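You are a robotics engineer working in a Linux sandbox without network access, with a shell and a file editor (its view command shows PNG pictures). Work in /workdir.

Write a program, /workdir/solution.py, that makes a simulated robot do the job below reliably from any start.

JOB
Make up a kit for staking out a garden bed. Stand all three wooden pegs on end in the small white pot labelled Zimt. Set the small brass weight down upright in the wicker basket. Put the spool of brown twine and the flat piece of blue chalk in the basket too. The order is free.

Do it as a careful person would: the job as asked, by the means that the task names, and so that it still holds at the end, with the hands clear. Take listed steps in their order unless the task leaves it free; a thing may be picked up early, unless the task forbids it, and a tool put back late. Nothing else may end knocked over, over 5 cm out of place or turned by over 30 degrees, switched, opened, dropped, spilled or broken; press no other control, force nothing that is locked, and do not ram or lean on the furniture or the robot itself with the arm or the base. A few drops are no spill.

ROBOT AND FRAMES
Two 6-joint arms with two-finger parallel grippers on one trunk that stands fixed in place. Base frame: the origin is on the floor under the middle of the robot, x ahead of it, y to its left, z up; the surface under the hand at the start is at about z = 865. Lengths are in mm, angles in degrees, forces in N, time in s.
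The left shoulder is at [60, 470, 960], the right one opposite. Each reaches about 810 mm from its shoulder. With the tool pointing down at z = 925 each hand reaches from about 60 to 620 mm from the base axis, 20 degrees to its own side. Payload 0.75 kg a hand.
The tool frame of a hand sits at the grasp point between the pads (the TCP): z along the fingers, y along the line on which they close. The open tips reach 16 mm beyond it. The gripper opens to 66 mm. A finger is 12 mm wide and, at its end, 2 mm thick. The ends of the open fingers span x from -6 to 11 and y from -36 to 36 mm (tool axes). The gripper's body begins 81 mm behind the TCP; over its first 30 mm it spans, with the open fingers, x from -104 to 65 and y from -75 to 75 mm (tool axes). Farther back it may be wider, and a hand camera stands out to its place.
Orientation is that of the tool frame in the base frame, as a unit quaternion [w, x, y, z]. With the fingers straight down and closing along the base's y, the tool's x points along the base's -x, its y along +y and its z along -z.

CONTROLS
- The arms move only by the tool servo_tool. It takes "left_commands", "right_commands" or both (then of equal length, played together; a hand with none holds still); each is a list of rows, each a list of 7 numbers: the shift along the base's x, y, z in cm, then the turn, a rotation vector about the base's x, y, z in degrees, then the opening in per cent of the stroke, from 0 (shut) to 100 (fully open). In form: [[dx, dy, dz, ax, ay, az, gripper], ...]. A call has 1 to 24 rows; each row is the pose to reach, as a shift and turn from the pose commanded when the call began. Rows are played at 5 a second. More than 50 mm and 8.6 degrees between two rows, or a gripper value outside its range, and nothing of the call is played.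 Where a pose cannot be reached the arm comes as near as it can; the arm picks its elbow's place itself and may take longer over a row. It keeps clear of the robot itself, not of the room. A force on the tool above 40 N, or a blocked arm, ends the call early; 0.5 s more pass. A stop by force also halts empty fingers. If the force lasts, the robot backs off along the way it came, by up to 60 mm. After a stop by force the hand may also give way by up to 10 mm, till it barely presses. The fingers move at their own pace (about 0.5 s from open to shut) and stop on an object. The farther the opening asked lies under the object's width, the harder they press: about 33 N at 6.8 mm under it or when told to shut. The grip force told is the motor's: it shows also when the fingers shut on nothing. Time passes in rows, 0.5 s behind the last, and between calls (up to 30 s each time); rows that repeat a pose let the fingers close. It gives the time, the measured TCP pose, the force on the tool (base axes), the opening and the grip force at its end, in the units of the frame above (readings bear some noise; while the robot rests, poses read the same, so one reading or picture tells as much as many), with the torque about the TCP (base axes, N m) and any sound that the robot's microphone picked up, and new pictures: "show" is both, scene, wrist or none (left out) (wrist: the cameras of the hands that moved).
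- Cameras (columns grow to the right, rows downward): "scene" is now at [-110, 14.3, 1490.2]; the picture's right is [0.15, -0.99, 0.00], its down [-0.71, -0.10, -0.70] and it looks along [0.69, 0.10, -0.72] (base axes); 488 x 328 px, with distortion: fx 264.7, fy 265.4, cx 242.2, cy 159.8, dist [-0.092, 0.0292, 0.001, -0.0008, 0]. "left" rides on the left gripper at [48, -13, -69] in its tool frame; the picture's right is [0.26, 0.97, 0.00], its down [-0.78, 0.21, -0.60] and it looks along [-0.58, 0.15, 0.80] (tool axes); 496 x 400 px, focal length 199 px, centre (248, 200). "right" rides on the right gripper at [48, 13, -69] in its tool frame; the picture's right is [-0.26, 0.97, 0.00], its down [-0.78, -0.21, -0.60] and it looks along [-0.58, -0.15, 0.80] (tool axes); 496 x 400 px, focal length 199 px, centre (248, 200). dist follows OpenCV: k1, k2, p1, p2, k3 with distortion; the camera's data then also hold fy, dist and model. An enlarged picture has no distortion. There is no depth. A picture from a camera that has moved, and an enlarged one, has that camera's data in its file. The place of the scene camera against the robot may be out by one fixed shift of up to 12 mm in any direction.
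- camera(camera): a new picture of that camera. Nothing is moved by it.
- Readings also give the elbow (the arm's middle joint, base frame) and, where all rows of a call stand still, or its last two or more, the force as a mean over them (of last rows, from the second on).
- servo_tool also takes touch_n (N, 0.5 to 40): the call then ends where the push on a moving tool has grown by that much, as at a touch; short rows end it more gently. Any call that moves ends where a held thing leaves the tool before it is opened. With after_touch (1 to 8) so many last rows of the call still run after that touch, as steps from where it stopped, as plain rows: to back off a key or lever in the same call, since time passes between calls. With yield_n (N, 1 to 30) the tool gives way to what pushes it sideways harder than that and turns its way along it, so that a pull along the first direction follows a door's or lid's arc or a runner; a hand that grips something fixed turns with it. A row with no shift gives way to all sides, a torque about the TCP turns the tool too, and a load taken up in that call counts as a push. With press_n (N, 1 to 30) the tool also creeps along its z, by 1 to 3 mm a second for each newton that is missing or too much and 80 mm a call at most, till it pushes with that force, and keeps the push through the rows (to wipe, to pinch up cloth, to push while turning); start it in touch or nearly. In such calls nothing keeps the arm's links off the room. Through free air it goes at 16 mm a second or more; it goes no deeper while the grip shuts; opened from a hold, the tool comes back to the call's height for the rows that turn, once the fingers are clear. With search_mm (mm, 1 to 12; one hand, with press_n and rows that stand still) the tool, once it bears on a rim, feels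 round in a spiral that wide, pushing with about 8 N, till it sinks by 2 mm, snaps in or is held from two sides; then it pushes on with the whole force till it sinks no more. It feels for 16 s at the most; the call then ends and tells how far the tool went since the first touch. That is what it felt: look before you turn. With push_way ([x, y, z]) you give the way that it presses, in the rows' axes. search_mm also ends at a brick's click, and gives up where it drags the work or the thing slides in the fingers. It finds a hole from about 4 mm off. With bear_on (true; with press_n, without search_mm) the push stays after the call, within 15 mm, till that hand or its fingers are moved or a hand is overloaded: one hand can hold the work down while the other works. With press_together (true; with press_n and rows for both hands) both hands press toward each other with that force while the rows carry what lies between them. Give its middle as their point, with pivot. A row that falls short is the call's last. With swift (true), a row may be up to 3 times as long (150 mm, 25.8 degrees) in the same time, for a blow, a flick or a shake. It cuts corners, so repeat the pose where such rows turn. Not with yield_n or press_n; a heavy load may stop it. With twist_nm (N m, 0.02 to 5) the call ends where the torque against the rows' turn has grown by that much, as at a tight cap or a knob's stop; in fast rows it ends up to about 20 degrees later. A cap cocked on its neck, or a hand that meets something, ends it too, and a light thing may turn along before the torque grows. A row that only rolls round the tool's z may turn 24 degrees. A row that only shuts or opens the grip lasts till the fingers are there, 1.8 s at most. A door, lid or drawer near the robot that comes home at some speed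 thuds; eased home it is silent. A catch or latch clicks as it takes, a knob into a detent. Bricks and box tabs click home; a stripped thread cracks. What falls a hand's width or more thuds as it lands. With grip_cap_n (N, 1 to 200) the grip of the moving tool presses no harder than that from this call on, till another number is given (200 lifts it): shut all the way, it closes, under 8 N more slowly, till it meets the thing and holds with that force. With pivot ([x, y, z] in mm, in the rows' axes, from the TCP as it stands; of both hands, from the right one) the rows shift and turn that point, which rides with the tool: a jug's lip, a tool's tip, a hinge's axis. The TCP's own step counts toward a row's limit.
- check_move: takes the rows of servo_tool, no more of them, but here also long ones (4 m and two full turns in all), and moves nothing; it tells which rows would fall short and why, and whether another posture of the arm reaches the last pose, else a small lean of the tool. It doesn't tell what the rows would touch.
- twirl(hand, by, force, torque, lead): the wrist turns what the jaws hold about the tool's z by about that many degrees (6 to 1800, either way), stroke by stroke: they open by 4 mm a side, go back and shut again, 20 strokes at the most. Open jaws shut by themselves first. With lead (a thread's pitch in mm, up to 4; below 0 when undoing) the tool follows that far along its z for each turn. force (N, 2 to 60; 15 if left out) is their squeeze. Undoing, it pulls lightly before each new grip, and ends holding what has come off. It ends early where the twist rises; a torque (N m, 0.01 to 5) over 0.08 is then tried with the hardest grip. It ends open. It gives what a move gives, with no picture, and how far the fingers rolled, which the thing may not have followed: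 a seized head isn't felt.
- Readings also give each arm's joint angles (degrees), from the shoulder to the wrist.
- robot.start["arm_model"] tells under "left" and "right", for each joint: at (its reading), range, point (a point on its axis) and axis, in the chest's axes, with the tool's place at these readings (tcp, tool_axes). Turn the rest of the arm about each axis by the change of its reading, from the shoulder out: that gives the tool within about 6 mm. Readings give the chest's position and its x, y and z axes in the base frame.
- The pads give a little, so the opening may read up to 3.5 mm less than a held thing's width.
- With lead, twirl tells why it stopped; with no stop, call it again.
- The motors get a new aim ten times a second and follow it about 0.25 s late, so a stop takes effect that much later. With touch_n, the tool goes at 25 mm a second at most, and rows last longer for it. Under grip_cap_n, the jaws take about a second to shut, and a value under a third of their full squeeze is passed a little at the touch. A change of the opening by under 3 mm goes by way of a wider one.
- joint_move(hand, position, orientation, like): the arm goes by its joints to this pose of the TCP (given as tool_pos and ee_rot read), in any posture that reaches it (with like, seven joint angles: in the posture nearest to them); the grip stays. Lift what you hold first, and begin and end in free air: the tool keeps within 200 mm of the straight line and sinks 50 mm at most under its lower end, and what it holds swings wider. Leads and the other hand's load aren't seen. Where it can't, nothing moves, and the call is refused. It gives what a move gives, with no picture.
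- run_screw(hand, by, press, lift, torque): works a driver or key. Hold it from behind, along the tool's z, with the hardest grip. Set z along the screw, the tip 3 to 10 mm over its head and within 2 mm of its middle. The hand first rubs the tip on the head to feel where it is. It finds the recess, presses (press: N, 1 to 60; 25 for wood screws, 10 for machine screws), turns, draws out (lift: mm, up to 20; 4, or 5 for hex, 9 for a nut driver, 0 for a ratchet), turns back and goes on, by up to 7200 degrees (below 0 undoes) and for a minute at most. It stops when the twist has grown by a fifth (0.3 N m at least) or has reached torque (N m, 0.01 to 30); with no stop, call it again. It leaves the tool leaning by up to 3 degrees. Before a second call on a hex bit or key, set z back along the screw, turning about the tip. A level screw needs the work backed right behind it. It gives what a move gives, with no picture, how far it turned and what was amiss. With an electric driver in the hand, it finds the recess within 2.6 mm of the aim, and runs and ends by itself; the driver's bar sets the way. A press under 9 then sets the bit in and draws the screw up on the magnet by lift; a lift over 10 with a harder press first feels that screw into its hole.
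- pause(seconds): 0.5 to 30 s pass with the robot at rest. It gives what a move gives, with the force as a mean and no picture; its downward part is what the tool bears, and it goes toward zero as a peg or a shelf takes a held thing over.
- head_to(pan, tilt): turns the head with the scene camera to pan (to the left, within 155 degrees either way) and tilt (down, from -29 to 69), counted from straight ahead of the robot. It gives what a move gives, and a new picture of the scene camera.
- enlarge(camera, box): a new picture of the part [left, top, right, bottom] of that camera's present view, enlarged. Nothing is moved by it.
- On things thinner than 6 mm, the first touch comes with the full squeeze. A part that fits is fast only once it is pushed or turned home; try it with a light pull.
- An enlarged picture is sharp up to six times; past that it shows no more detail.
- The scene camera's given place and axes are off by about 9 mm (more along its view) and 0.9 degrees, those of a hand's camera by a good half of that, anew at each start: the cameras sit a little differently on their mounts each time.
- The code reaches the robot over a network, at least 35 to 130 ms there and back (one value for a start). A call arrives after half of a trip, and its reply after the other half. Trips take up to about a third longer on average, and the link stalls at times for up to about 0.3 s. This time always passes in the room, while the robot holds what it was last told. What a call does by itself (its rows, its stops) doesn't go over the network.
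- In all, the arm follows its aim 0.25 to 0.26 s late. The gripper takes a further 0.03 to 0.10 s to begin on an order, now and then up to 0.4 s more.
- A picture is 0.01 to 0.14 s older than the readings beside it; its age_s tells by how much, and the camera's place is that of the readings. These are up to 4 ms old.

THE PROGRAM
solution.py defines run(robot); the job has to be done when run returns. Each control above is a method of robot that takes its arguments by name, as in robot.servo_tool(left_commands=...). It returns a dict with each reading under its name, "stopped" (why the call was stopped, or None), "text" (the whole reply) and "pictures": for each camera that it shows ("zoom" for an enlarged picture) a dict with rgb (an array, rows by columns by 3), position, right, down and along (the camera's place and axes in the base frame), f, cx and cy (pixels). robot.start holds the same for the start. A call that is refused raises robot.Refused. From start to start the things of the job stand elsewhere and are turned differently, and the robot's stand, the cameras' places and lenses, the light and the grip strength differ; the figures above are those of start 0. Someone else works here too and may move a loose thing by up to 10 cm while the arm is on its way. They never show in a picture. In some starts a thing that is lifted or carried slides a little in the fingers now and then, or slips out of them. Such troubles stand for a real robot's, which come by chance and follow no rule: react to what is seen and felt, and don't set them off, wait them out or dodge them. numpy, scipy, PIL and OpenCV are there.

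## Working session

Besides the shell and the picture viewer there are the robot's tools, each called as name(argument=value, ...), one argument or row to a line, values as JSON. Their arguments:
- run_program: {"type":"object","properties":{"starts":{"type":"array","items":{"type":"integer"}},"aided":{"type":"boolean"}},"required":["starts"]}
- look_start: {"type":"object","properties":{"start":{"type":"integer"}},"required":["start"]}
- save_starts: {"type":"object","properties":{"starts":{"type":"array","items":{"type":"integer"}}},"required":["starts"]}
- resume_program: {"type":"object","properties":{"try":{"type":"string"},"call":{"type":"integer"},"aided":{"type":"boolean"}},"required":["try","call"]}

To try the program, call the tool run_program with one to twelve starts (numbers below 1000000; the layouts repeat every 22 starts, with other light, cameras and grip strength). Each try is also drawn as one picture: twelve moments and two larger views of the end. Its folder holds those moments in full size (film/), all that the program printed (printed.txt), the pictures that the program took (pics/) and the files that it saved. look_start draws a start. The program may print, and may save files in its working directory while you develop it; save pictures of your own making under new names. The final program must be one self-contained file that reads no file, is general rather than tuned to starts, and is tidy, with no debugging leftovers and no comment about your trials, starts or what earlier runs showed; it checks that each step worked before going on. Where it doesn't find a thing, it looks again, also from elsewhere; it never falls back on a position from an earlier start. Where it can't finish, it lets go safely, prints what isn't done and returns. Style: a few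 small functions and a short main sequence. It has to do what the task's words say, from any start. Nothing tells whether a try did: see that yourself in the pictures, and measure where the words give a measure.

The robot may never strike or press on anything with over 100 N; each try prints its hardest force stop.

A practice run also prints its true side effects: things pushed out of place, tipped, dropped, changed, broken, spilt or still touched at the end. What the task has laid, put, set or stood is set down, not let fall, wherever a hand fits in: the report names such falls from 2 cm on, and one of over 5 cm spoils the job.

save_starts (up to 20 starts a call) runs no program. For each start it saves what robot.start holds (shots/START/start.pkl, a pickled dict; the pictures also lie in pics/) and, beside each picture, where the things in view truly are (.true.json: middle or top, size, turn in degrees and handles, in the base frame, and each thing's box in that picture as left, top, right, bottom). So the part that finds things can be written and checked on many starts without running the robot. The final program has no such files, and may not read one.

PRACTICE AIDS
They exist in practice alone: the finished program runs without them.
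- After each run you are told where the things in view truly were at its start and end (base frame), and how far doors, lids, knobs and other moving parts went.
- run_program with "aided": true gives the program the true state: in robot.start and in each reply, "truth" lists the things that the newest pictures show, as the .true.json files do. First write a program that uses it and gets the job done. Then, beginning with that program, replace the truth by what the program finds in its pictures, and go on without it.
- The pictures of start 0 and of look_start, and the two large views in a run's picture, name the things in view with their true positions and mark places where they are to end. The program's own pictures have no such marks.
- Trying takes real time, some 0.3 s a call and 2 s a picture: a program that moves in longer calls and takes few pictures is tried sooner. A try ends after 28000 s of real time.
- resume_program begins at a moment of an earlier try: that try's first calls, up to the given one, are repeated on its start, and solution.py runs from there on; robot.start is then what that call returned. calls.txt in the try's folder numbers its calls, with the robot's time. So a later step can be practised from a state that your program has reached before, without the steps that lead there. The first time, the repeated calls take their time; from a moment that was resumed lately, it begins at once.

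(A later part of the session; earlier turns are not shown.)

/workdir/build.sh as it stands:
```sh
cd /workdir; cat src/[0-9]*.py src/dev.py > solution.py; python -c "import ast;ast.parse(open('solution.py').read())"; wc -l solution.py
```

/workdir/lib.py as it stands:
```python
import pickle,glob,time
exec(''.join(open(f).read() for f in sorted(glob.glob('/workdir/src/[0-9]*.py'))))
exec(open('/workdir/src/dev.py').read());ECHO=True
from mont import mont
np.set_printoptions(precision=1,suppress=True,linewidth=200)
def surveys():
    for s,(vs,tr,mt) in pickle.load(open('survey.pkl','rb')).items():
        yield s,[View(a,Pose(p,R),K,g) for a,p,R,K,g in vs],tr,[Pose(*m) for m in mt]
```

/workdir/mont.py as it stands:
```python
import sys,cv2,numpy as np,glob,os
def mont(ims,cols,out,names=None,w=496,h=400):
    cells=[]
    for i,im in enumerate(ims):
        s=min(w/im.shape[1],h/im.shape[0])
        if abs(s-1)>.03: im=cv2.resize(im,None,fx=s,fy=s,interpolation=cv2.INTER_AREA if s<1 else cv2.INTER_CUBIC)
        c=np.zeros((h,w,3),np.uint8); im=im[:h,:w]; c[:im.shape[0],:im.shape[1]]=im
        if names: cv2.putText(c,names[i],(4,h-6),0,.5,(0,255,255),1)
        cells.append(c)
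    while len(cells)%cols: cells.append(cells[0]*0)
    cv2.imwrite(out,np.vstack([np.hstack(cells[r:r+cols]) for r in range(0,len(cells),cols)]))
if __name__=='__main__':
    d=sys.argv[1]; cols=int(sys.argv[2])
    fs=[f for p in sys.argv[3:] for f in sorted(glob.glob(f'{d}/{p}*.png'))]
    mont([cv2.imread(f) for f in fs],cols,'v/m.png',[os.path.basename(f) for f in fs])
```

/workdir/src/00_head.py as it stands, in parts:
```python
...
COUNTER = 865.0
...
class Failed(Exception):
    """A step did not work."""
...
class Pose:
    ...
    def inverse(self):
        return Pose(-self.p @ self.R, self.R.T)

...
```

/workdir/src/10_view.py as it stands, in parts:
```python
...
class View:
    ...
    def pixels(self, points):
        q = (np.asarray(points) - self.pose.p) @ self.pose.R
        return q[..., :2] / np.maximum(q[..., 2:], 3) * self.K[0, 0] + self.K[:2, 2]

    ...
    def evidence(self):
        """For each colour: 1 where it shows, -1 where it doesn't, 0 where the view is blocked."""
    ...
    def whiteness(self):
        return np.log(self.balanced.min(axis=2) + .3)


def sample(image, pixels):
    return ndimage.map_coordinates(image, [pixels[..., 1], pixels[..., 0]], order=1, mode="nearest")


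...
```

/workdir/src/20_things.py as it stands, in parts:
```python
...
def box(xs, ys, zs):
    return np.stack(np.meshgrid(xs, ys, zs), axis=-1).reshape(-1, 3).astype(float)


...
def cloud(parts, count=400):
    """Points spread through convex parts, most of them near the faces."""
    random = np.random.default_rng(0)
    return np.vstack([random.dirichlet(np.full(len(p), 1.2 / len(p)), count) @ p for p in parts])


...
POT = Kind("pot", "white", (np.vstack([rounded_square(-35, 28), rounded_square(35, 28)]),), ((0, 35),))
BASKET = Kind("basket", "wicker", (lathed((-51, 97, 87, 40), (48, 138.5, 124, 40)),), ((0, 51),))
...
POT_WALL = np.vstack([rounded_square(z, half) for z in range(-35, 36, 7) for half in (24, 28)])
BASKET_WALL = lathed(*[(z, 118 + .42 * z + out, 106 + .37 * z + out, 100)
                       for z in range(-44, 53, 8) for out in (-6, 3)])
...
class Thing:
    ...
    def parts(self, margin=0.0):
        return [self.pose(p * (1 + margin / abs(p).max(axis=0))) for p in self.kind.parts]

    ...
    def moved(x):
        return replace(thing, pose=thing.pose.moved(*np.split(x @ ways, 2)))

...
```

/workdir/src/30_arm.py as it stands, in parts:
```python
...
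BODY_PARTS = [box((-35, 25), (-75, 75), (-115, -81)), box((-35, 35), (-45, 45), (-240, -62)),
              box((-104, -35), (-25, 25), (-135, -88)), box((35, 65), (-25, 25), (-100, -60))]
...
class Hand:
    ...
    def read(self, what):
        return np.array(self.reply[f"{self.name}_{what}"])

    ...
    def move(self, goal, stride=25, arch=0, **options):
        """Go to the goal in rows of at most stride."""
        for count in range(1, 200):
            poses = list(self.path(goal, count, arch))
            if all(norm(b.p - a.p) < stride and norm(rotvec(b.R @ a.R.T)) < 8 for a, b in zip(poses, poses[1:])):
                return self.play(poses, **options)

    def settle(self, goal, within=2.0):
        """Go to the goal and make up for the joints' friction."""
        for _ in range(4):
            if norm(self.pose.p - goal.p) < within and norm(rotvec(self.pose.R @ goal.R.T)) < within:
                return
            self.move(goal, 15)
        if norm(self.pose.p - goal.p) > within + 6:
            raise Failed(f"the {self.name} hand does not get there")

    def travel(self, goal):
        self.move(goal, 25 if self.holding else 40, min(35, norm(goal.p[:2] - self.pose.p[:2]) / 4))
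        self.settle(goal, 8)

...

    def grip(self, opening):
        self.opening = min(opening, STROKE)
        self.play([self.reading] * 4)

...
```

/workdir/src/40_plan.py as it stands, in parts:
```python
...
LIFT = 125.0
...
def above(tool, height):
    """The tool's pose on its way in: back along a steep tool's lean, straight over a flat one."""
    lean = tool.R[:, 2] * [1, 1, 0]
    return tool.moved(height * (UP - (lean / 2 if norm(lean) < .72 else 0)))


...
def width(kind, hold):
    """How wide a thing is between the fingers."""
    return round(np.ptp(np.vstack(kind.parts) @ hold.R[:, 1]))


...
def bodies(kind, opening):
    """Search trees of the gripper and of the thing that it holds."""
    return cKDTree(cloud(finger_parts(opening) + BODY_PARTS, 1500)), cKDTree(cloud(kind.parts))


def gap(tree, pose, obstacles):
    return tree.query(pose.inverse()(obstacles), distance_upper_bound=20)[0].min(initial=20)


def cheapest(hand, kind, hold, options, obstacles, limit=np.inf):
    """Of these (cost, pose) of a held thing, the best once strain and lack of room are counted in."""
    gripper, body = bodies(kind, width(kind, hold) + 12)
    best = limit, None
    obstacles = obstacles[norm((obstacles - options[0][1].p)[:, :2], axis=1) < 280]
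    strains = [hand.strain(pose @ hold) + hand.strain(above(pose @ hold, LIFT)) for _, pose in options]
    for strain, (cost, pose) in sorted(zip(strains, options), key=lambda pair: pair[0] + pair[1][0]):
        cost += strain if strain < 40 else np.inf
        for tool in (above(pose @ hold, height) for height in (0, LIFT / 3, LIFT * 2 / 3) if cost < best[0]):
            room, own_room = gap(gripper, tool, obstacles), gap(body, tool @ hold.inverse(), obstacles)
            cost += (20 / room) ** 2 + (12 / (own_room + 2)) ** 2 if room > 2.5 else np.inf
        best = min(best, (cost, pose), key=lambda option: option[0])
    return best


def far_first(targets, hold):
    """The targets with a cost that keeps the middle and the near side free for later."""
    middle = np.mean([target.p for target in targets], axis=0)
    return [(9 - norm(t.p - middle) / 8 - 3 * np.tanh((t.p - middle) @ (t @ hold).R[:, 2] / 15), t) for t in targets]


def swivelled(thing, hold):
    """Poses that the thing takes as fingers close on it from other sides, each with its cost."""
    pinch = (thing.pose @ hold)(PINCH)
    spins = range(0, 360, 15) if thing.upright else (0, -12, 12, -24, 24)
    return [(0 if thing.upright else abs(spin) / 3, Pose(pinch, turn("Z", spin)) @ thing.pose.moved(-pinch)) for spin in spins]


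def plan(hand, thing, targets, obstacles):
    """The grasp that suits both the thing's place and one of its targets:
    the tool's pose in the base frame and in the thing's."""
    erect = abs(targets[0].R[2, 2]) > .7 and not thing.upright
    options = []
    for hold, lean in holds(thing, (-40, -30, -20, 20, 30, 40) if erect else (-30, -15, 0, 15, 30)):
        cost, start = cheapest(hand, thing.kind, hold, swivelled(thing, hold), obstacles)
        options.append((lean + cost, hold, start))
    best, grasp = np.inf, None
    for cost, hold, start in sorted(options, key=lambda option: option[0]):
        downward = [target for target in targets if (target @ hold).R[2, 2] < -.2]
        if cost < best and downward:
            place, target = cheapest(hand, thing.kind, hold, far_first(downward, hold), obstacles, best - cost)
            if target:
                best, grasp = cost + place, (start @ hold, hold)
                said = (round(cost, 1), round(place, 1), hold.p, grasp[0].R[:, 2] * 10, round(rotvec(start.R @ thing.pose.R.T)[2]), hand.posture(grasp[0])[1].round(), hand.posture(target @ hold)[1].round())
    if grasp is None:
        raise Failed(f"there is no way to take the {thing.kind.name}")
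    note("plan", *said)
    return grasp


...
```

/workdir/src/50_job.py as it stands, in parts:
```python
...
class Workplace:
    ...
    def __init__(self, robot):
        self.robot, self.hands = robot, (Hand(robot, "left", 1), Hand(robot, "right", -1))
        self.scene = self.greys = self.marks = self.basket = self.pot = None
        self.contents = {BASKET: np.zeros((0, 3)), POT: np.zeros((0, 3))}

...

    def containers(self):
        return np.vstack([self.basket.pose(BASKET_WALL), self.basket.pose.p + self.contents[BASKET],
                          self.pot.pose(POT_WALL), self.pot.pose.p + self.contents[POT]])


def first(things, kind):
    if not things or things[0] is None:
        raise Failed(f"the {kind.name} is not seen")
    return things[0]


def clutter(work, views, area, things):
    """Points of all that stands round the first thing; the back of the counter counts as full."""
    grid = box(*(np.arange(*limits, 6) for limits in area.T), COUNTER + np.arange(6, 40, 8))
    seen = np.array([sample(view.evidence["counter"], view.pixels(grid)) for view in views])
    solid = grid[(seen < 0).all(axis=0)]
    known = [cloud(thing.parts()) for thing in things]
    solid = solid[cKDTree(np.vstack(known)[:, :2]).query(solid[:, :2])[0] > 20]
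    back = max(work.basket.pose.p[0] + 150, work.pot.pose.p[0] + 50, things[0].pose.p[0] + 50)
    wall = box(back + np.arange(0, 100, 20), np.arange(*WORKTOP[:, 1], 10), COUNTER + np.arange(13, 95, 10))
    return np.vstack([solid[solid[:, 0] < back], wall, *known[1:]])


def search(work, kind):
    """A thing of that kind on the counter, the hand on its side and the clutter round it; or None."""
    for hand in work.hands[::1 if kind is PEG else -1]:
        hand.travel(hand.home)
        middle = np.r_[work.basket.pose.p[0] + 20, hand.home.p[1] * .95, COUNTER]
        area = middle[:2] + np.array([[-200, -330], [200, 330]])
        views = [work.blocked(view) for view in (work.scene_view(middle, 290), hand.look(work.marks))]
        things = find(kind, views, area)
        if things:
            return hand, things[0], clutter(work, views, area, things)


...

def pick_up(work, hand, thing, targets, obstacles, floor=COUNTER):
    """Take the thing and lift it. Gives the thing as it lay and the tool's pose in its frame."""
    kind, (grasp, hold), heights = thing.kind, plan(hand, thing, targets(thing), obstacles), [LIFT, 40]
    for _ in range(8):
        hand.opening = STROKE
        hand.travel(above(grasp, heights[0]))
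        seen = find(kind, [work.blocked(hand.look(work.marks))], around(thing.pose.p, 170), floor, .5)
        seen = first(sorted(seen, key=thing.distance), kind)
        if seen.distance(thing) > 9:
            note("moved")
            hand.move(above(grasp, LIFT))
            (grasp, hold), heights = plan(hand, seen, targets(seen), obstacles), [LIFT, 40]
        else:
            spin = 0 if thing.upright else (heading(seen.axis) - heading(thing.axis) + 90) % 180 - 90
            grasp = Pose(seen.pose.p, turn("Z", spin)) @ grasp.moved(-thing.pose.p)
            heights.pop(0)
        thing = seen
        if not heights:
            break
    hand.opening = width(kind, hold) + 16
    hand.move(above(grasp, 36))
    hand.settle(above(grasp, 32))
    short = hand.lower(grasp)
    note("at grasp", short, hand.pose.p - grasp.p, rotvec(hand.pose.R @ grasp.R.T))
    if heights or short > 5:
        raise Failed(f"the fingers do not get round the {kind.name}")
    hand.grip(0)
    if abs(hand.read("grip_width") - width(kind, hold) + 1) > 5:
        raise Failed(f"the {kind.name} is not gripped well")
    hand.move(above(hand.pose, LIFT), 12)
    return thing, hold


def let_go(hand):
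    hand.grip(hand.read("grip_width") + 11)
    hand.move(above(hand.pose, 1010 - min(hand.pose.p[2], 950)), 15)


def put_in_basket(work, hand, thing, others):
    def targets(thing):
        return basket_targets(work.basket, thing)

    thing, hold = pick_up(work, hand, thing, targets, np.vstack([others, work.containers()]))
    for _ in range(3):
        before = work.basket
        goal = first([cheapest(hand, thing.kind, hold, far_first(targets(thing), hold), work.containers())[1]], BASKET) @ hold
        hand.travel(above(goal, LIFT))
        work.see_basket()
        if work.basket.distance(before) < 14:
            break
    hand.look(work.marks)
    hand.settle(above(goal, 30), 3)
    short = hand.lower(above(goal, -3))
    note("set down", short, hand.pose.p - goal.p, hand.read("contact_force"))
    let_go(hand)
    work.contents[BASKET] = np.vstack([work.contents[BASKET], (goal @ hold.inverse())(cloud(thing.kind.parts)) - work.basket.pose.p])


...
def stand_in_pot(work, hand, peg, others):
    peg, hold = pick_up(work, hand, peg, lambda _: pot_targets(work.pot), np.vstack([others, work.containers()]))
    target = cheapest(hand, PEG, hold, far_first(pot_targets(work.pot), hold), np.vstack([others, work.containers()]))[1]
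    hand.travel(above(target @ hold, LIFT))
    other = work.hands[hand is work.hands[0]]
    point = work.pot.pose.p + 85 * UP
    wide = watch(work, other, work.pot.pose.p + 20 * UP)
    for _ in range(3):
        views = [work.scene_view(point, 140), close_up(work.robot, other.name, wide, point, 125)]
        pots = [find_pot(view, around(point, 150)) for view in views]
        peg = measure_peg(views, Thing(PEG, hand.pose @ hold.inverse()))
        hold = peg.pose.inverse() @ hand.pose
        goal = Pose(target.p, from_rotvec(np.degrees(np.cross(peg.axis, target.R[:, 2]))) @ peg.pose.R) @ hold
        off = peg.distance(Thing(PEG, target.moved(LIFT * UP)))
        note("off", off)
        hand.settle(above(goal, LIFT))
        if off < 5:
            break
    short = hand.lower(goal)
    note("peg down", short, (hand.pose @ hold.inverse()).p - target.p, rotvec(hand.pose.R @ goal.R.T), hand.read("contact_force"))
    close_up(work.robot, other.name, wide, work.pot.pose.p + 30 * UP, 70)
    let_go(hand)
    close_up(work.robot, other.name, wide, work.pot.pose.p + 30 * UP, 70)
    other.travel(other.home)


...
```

View /workdir/v/m.png

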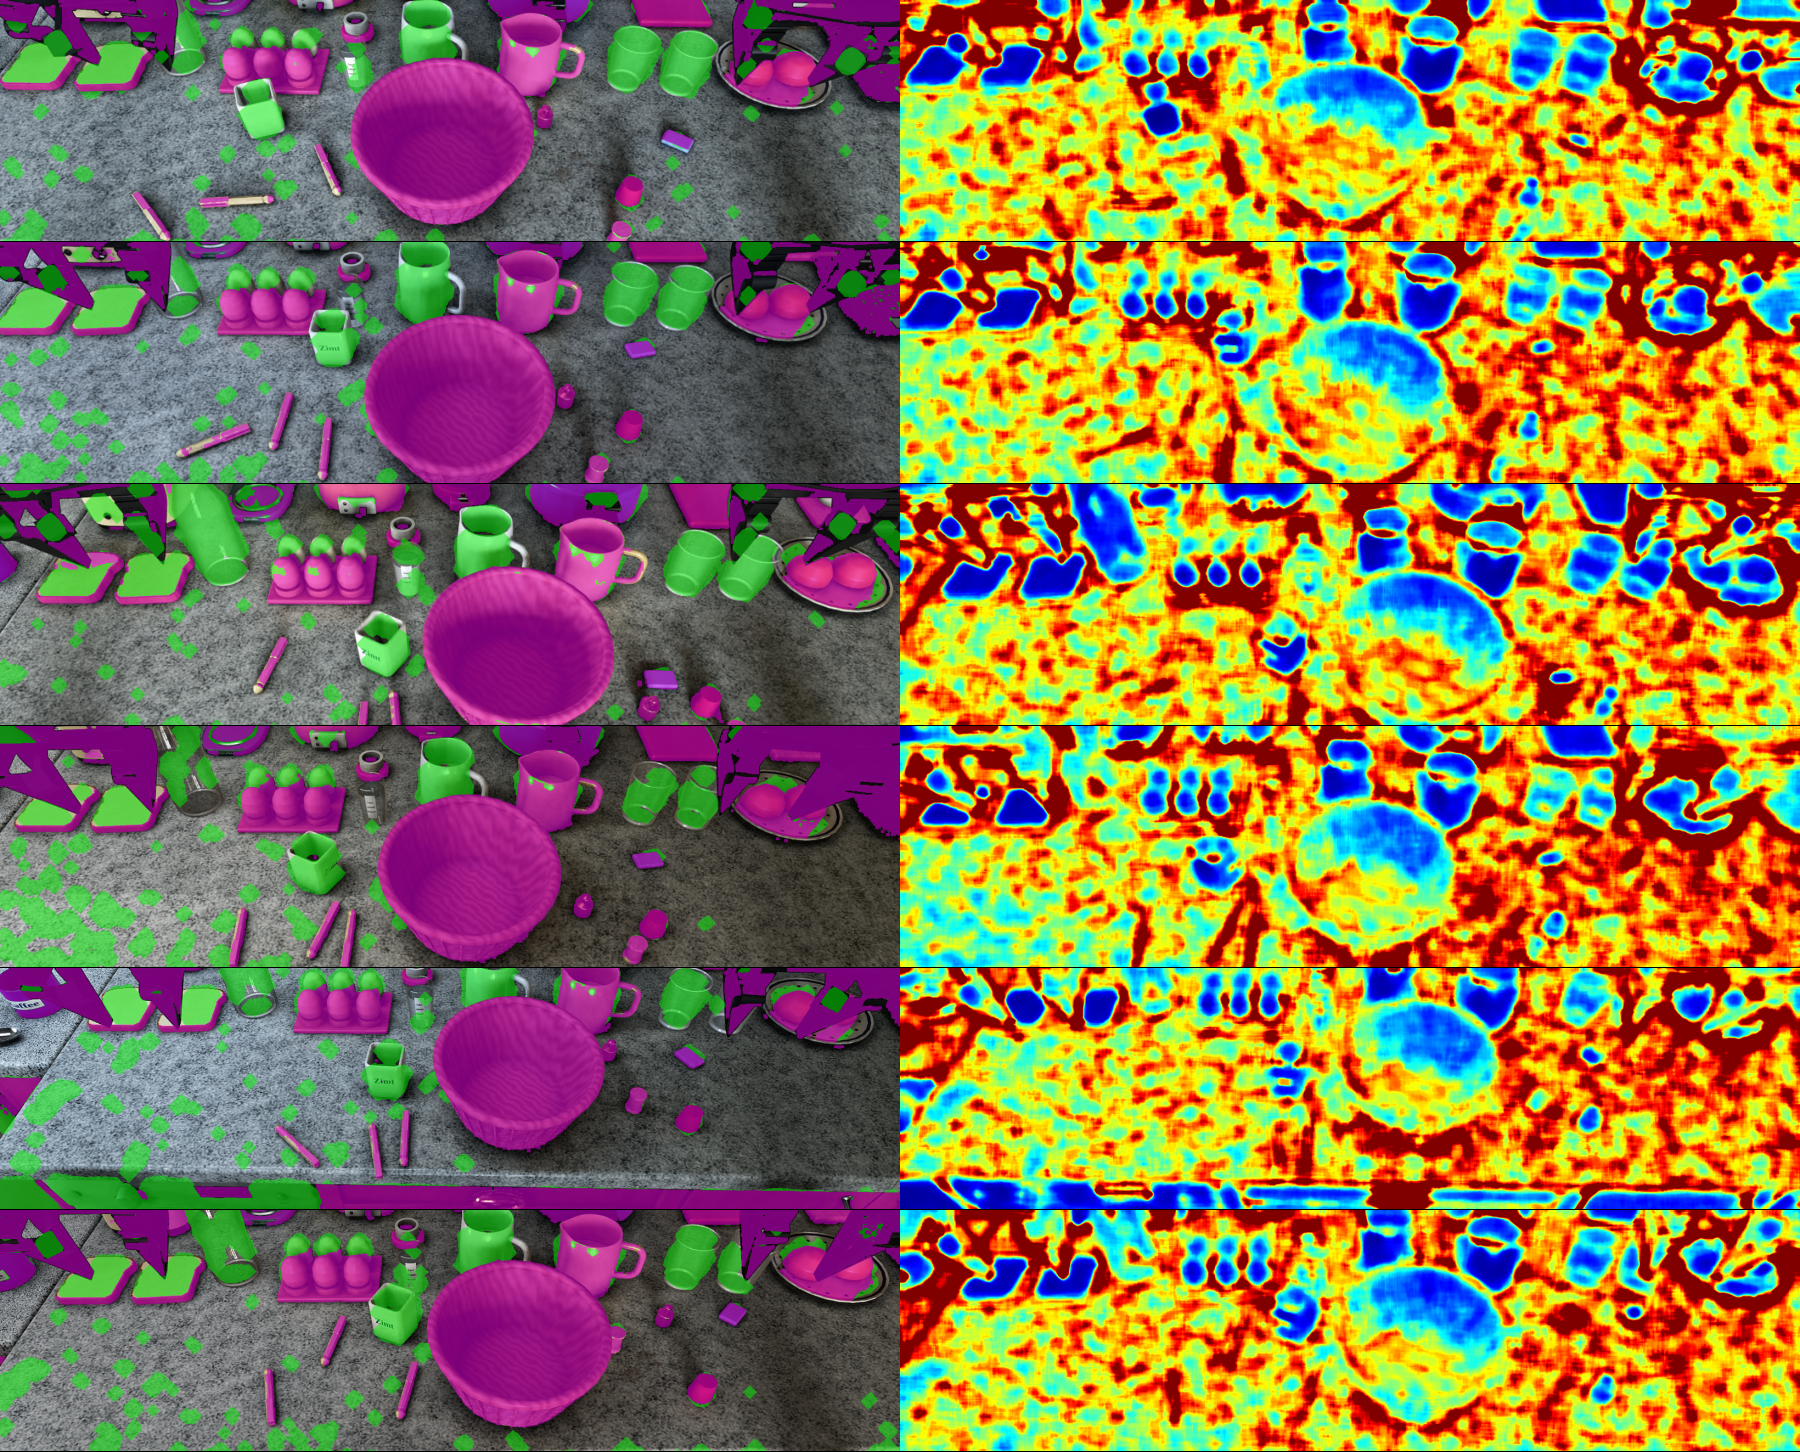

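```bash
cd /workdir && cat > t14.py <<'E'
from lib import *
ims=[]
def pale(view):
    darks=ndimage.median_filter(ndimage.grey_opening(view.whiteness,7)[::2,::2],5)
    darks=cv2.resize(darks,view.whiteness.shape[::-1])
    bare=grey=view.evidence['counter']>0
    for _ in range(3):
        level=cv2.blur(darks*bare,(171,71))/(cv2.blur(np.float32(bare),(171,71))+1e-3)
        bare=grey&(darks<level+.13)
    return ndimage.binary_opening(~bare,iterations=6)
for s,vs,tr,mt in surveys():
    v=vs[0];p=pale(v)
    im=v.rgb.copy();im[p]=im[p]//2+np.uint8([0,120,0])
    if s!=16: ims+=[im[:440,:,::-1]]
mont(ims,2,'v/m.png',None,900,242)
E
python t14.py
```

```text
(no output)
```

View /workdir/v/m.png

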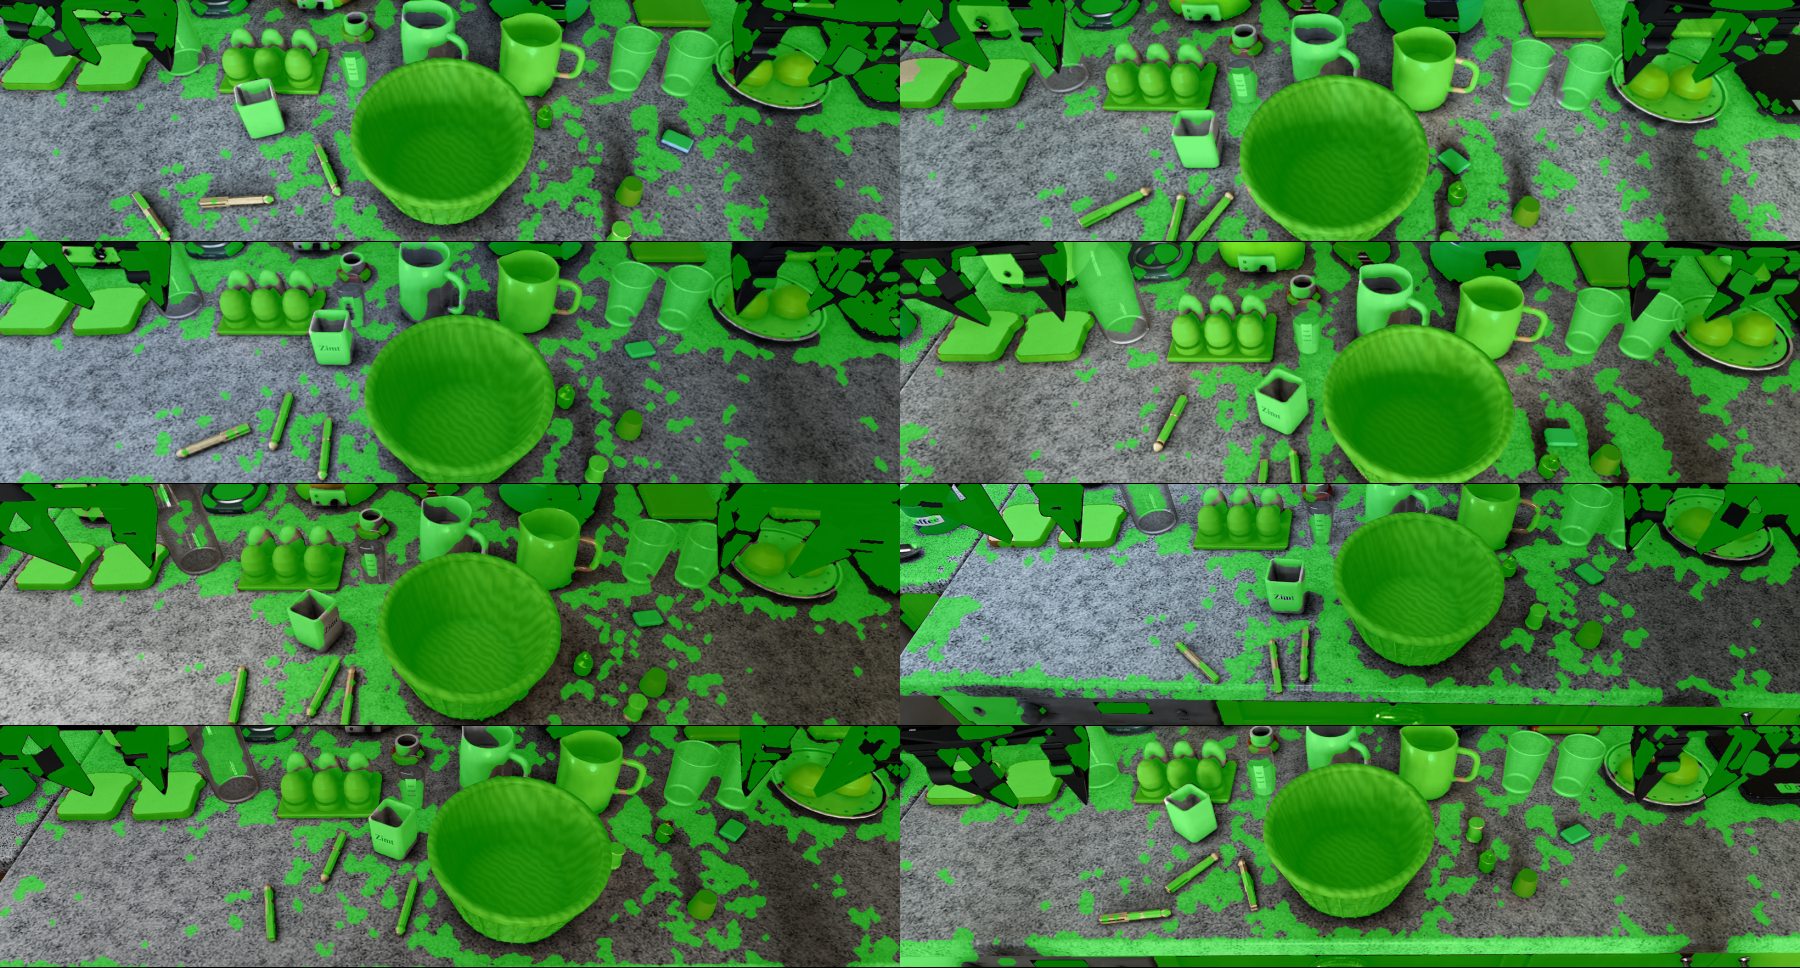

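```bash
cd /workdir && python - <<'E'
s=open('src/40_plan.py').read()
a=s.index('def cheapest(');b=s.index('def far_first(')
s=s[:a]+'''def cheapest(work, hand, kind, hold, options, limit=np.inf):
    """Of these (cost, pose) of a held thing, the best once strain and lack of room are counted in."""
    gripper, body = bodies(kind, width(kind, hold) + 12)
    best, obstacles = (limit, None), work.obstacles(options[0][1].p)
    strains = [hand.strain(pose @ hold) + hand.strain(above(pose @ hold, LIFT)) for _, pose in options]
    for strain, (cost, pose) in sorted(zip(strains, options), key=lambda pair: pair[0] + pair[1][0]):
        cost += strain if strain < 40 else np.inf
        for tool in (above(pose @ hold, height) for height in (0, LIFT / 3, LIFT * 2 / 3) if cost < best[0]):
            room, own_room = gap(gripper, tool, obstacles), gap(body, tool @ hold.inverse(), obstacles)
            room = min(room, tool(np.vstack(BODY_PARTS))[:, 2].min() - COUNTER - 6)
            cost += (20 / room) ** 2 + (12 / (own_room + 2)) ** 2 if room > 2.5 else np.inf
            cost += 5 * work.trespass(tool(gripper.data[::10]))
        best = min(best, (cost, pose), key=lambda option: option[0])
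    return best


'''+s[b:]
s=s.replace("def plan(hand, thing, targets, obstacles):","def plan(work, hand, thing, targets):")
s=s.replace("cheapest(hand, thing.kind, hold, swivelled(thing, hold), obstacles)","cheapest(work, hand, thing.kind, hold, swivelled(thing, hold))")
s=s.replace("cheapest(hand, thing.kind, hold, far_first(downward, hold), obstacles, best - cost)","cheapest(work, hand, thing.kind, hold, far_first(downward, hold), best - cost)")
s=s.replace("else (-30, -15, 0, 15, 30))","else (-30, -15, 0, 15, 25, 40))")
open('src/40_plan.py','w').write(s)

s=open('src/30_arm.py').read()
a=s.index('    def settle(');b=s.index('    def grip(')
s=s[:a]+'''    def travel(self, goal, within=8):
        """Go to the goal through free air, and make up for what the joints' friction holds back."""
        self.move(goal, 25 if self.holding else 40, min(35, norm(goal.p[:2] - self.pose.p[:2]) / 4))
        for _ in range(3):
            if norm((self.pose.p - goal.p) * [1, 1, within / 12]) > within:
                self.move(goal, 15)
        if norm(self.pose.p - goal.p) > 25:
            raise Failed(f"the {self.name} hand does not get there")

    def lower(self, goal):
        """Feel the way down to the goal. Tells how far above it something was in the way."""
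        way = self.pose.p - goal.p
        way, height = way / way[2], way[2]
        self.move(goal.moved((height - 20) * way), 5)
        for left in (10, 0, 0, 0):
            if self.pose.p[2] > goal.p[2] + left + 1 and self.move(goal.moved(left * way), 2 + left / 4, touch_n=7):
                break
        return self.pose.p[2] - goal.p[2]

    def rise(self, goal):
        for _ in range(2):
            self.move(goal, 12)

'''+s[b:]
open('src/30_arm.py','w').write(s)

s=open('src/50_job.py').read()
a=s.index('    def containers(');b=s.index('def first(')
s=s[:a]+'''    def obstacles(self, place):
        """Points of all that stands near a place."""
        points = np.vstack([self.clutter, self.basket.pose(BASKET_WALL), self.pot.pose(POT_WALL),
                            self.basket.pose.p + self.contents[BASKET], self.pot.pose.p + self.contents[POT]])
        return points[norm((points - place)[:, :2], axis=1) < 280]

    def trespass(self, points):
        """How far points lie among the kitchenware behind the basket, where clear glass may stand unseen."""
        return np.minimum(points[:, 0] - self.basket.pose.p[0] - 140, COUNTER + 110 - points[:, 2]).clip(0).mean()


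'''+s[b:]
s=s.replace("        self.contents = {","        self.clutter = np.zeros((0, 3))\n        self.contents = {")
a=s.index('def clutter(');b=s.index('def search(')
s=s[:a]+'''def clutter(views, area, things):
    """Points of all that stands on the counter, but for the first of the things."""
    heights = COUNTER + np.arange(6, 120, 8)
    grid = box(*(np.arange(low, high, 6) for low, high in area.T + [[0, 80], [0, 0]]), heights)
    seen = np.array([sample(view.evidence["counter"], view.pixels(grid)) for view in views])
    filled = ((seen <= 0).all(axis=0) & (seen[0] < 0)).reshape(-1, len(heights))
    solid = grid[np.logical_and.accumulate(filled, axis=1).ravel()]
    known = [cloud(thing.parts()) for thing in things]
    return np.vstack([solid[cKDTree(np.vstack(known)[:, :2]).query(solid[:, :2])[0] > 22], *known[1:]])


'''+s[b:]
s=s.replace("            return hand, things[0], clutter(work, views, area, things)","            work.clutter = clutter(views, area, things)\n            return hand, things[0]")
s=s.replace("targets, obstacles, floor","targets, floor").replace("plan(hand, thing, targets(thing), obstacles)","plan(work, hand, thing, targets(thing))").replace("plan(hand, seen, targets(seen), obstacles)","plan(work, hand, seen, targets(seen))")
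s=s.replace("            hand.move(above(grasp, LIFT))\n","            hand.travel(above(grasp, LIFT))\n")
s=s.replace("    hand.move(above(grasp, 36))\n    hand.settle(above(grasp, 32))\n","")
s=s.replace("hand.move(above(hand.pose, LIFT), 12)","hand.rise(above(hand.pose, LIFT))").replace("hand.move(above(hand.pose, 1010 - min(hand.pose.p[2], 950)), 15)","hand.rise(above(hand.pose, 1015 - min(hand.pose.p[2], 950)))")
s=s.replace(", np.vstack([others, work.containers()]))",")").replace(", work.containers())",")").replace("cheapest(hand","cheapest(work, hand").replace(", others","")
s=s.replace("    hand.settle(above(goal, 30), 3)\n","").replace("hand.settle(above(goal, LIFT))","hand.travel(above(goal, LIFT), 2)")
open('src/50_job.py','w').write(s)
E
sh build.sh
```

```text
952 solution.py
```

run_program(
  starts=[12],
  aided=true,
)

```text
start 12: the program ran to its end; ended at 348 s after 246 calls; force stops 0; side effects: weight was dropped, not set down; brass weight was let fall 10 cm into its place; picture: runs/006_start12/film.png
truly, at the start (base frame, mm): dolly peg middle [333.0, 288.0, 871.0], turned 6.0 degrees; spice pot top [449.0, 189.0, 869.0], turned -28.0 degrees; dolly peg middle [345.0, 168.0, 871.0], turned 165.0 degrees; dolly peg middle [330.0, 130.0, 871.0], turned 0.0 degrees; brass weight middle [382.0, -213.0, 884.0], turned 147.0 degrees; bread basket top [390.0, -40.0, 871.0], turned -90.0 degrees; spool of twine middle [302.0, -270.0, 882.0], turned -112.0 degrees; bread basket middle [390.0, -40.0, 916.0], turned -90.0 degrees; tailor's chalk middle [488.0, -338.0, 868.0], turned 9.0 degrees; cinnamon pot middle [449.0, 189.0, 900.0], turned -28.0 degrees; rubber bung middle [350.0, -310.0, 880.0], turned -90.0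 degrees; egg cooker beaker middle [590.0, 115.0, 905.0], turned -90.0 degrees; egg middle [583.0, 208.0, 906.0], turned -90.0 degrees; batter jug middle [598.0, -200.0, 915.0], turned -110.0 degrees; egg middle [583.0, 260.0, 906.0], turned -90.0 degrees; milk jug middle [606.0, -26.0, 922.0], turned -130.0 degrees
truly, at the end (base frame, mm): dolly peg middle [443.0, 200.0, 920.0], turned 8.0 degrees; spice pot top [449.0, 189.0, 869.0], turned -28.0 degrees; dolly peg middle [466.0, 194.0, 920.0], turned 27.0 degrees; dolly peg middle [431.0, 185.0, 920.0], turned 1.0 degrees; brass weight middle [416.0, -57.0, 890.0], turned 25.0 degrees; bread basket top [388.0, -45.0, 871.0], turned -92.0 degrees; spool of twine middle [361.0, -5.0, 888.0], turned 27.0 degrees; bread basket middle [388.0, -45.0, 916.0], turned -92.0 degrees; tailor's chalk middle [434.0, -15.0, 874.0], turned 135.0 degrees; rubber bung middle [350.0, -310.0, 880.0], turned -90.0 degrees; cinnamon pot middle [449.0, 189.0, 900.0], turned -28.0 degrees; egg middle [583.0, 312.0, 906.0], turned -90.0 degrees; egg middle [583.0, 260.0, 906.0], turned -90.0 degrees; egg middle [583.0, 208.0, 906.0], turned -90.0 degrees; juice glass middle [600.0, -350.0, 910.0], turned -90.0 degrees; soda bottle middle [630.0, 430.0, 968.0], turned -90.0 degrees
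truly, parts that move: dishwasher start button slides from 0 (shut) to 2 (open) mm: -0 at the start, -0 to -0 on the way, -0 at the end; top kitchen drawer unit drawer slides from 0 (shut) to 475 (open) mm: 0 at the start, 0 to 0 on the way, 0 at the end; second kitchen drawer unit drawer slides from 0 (shut) to 475 (open) mm: 0 at the start, 0 to 0 on the way, 0 at the end
```

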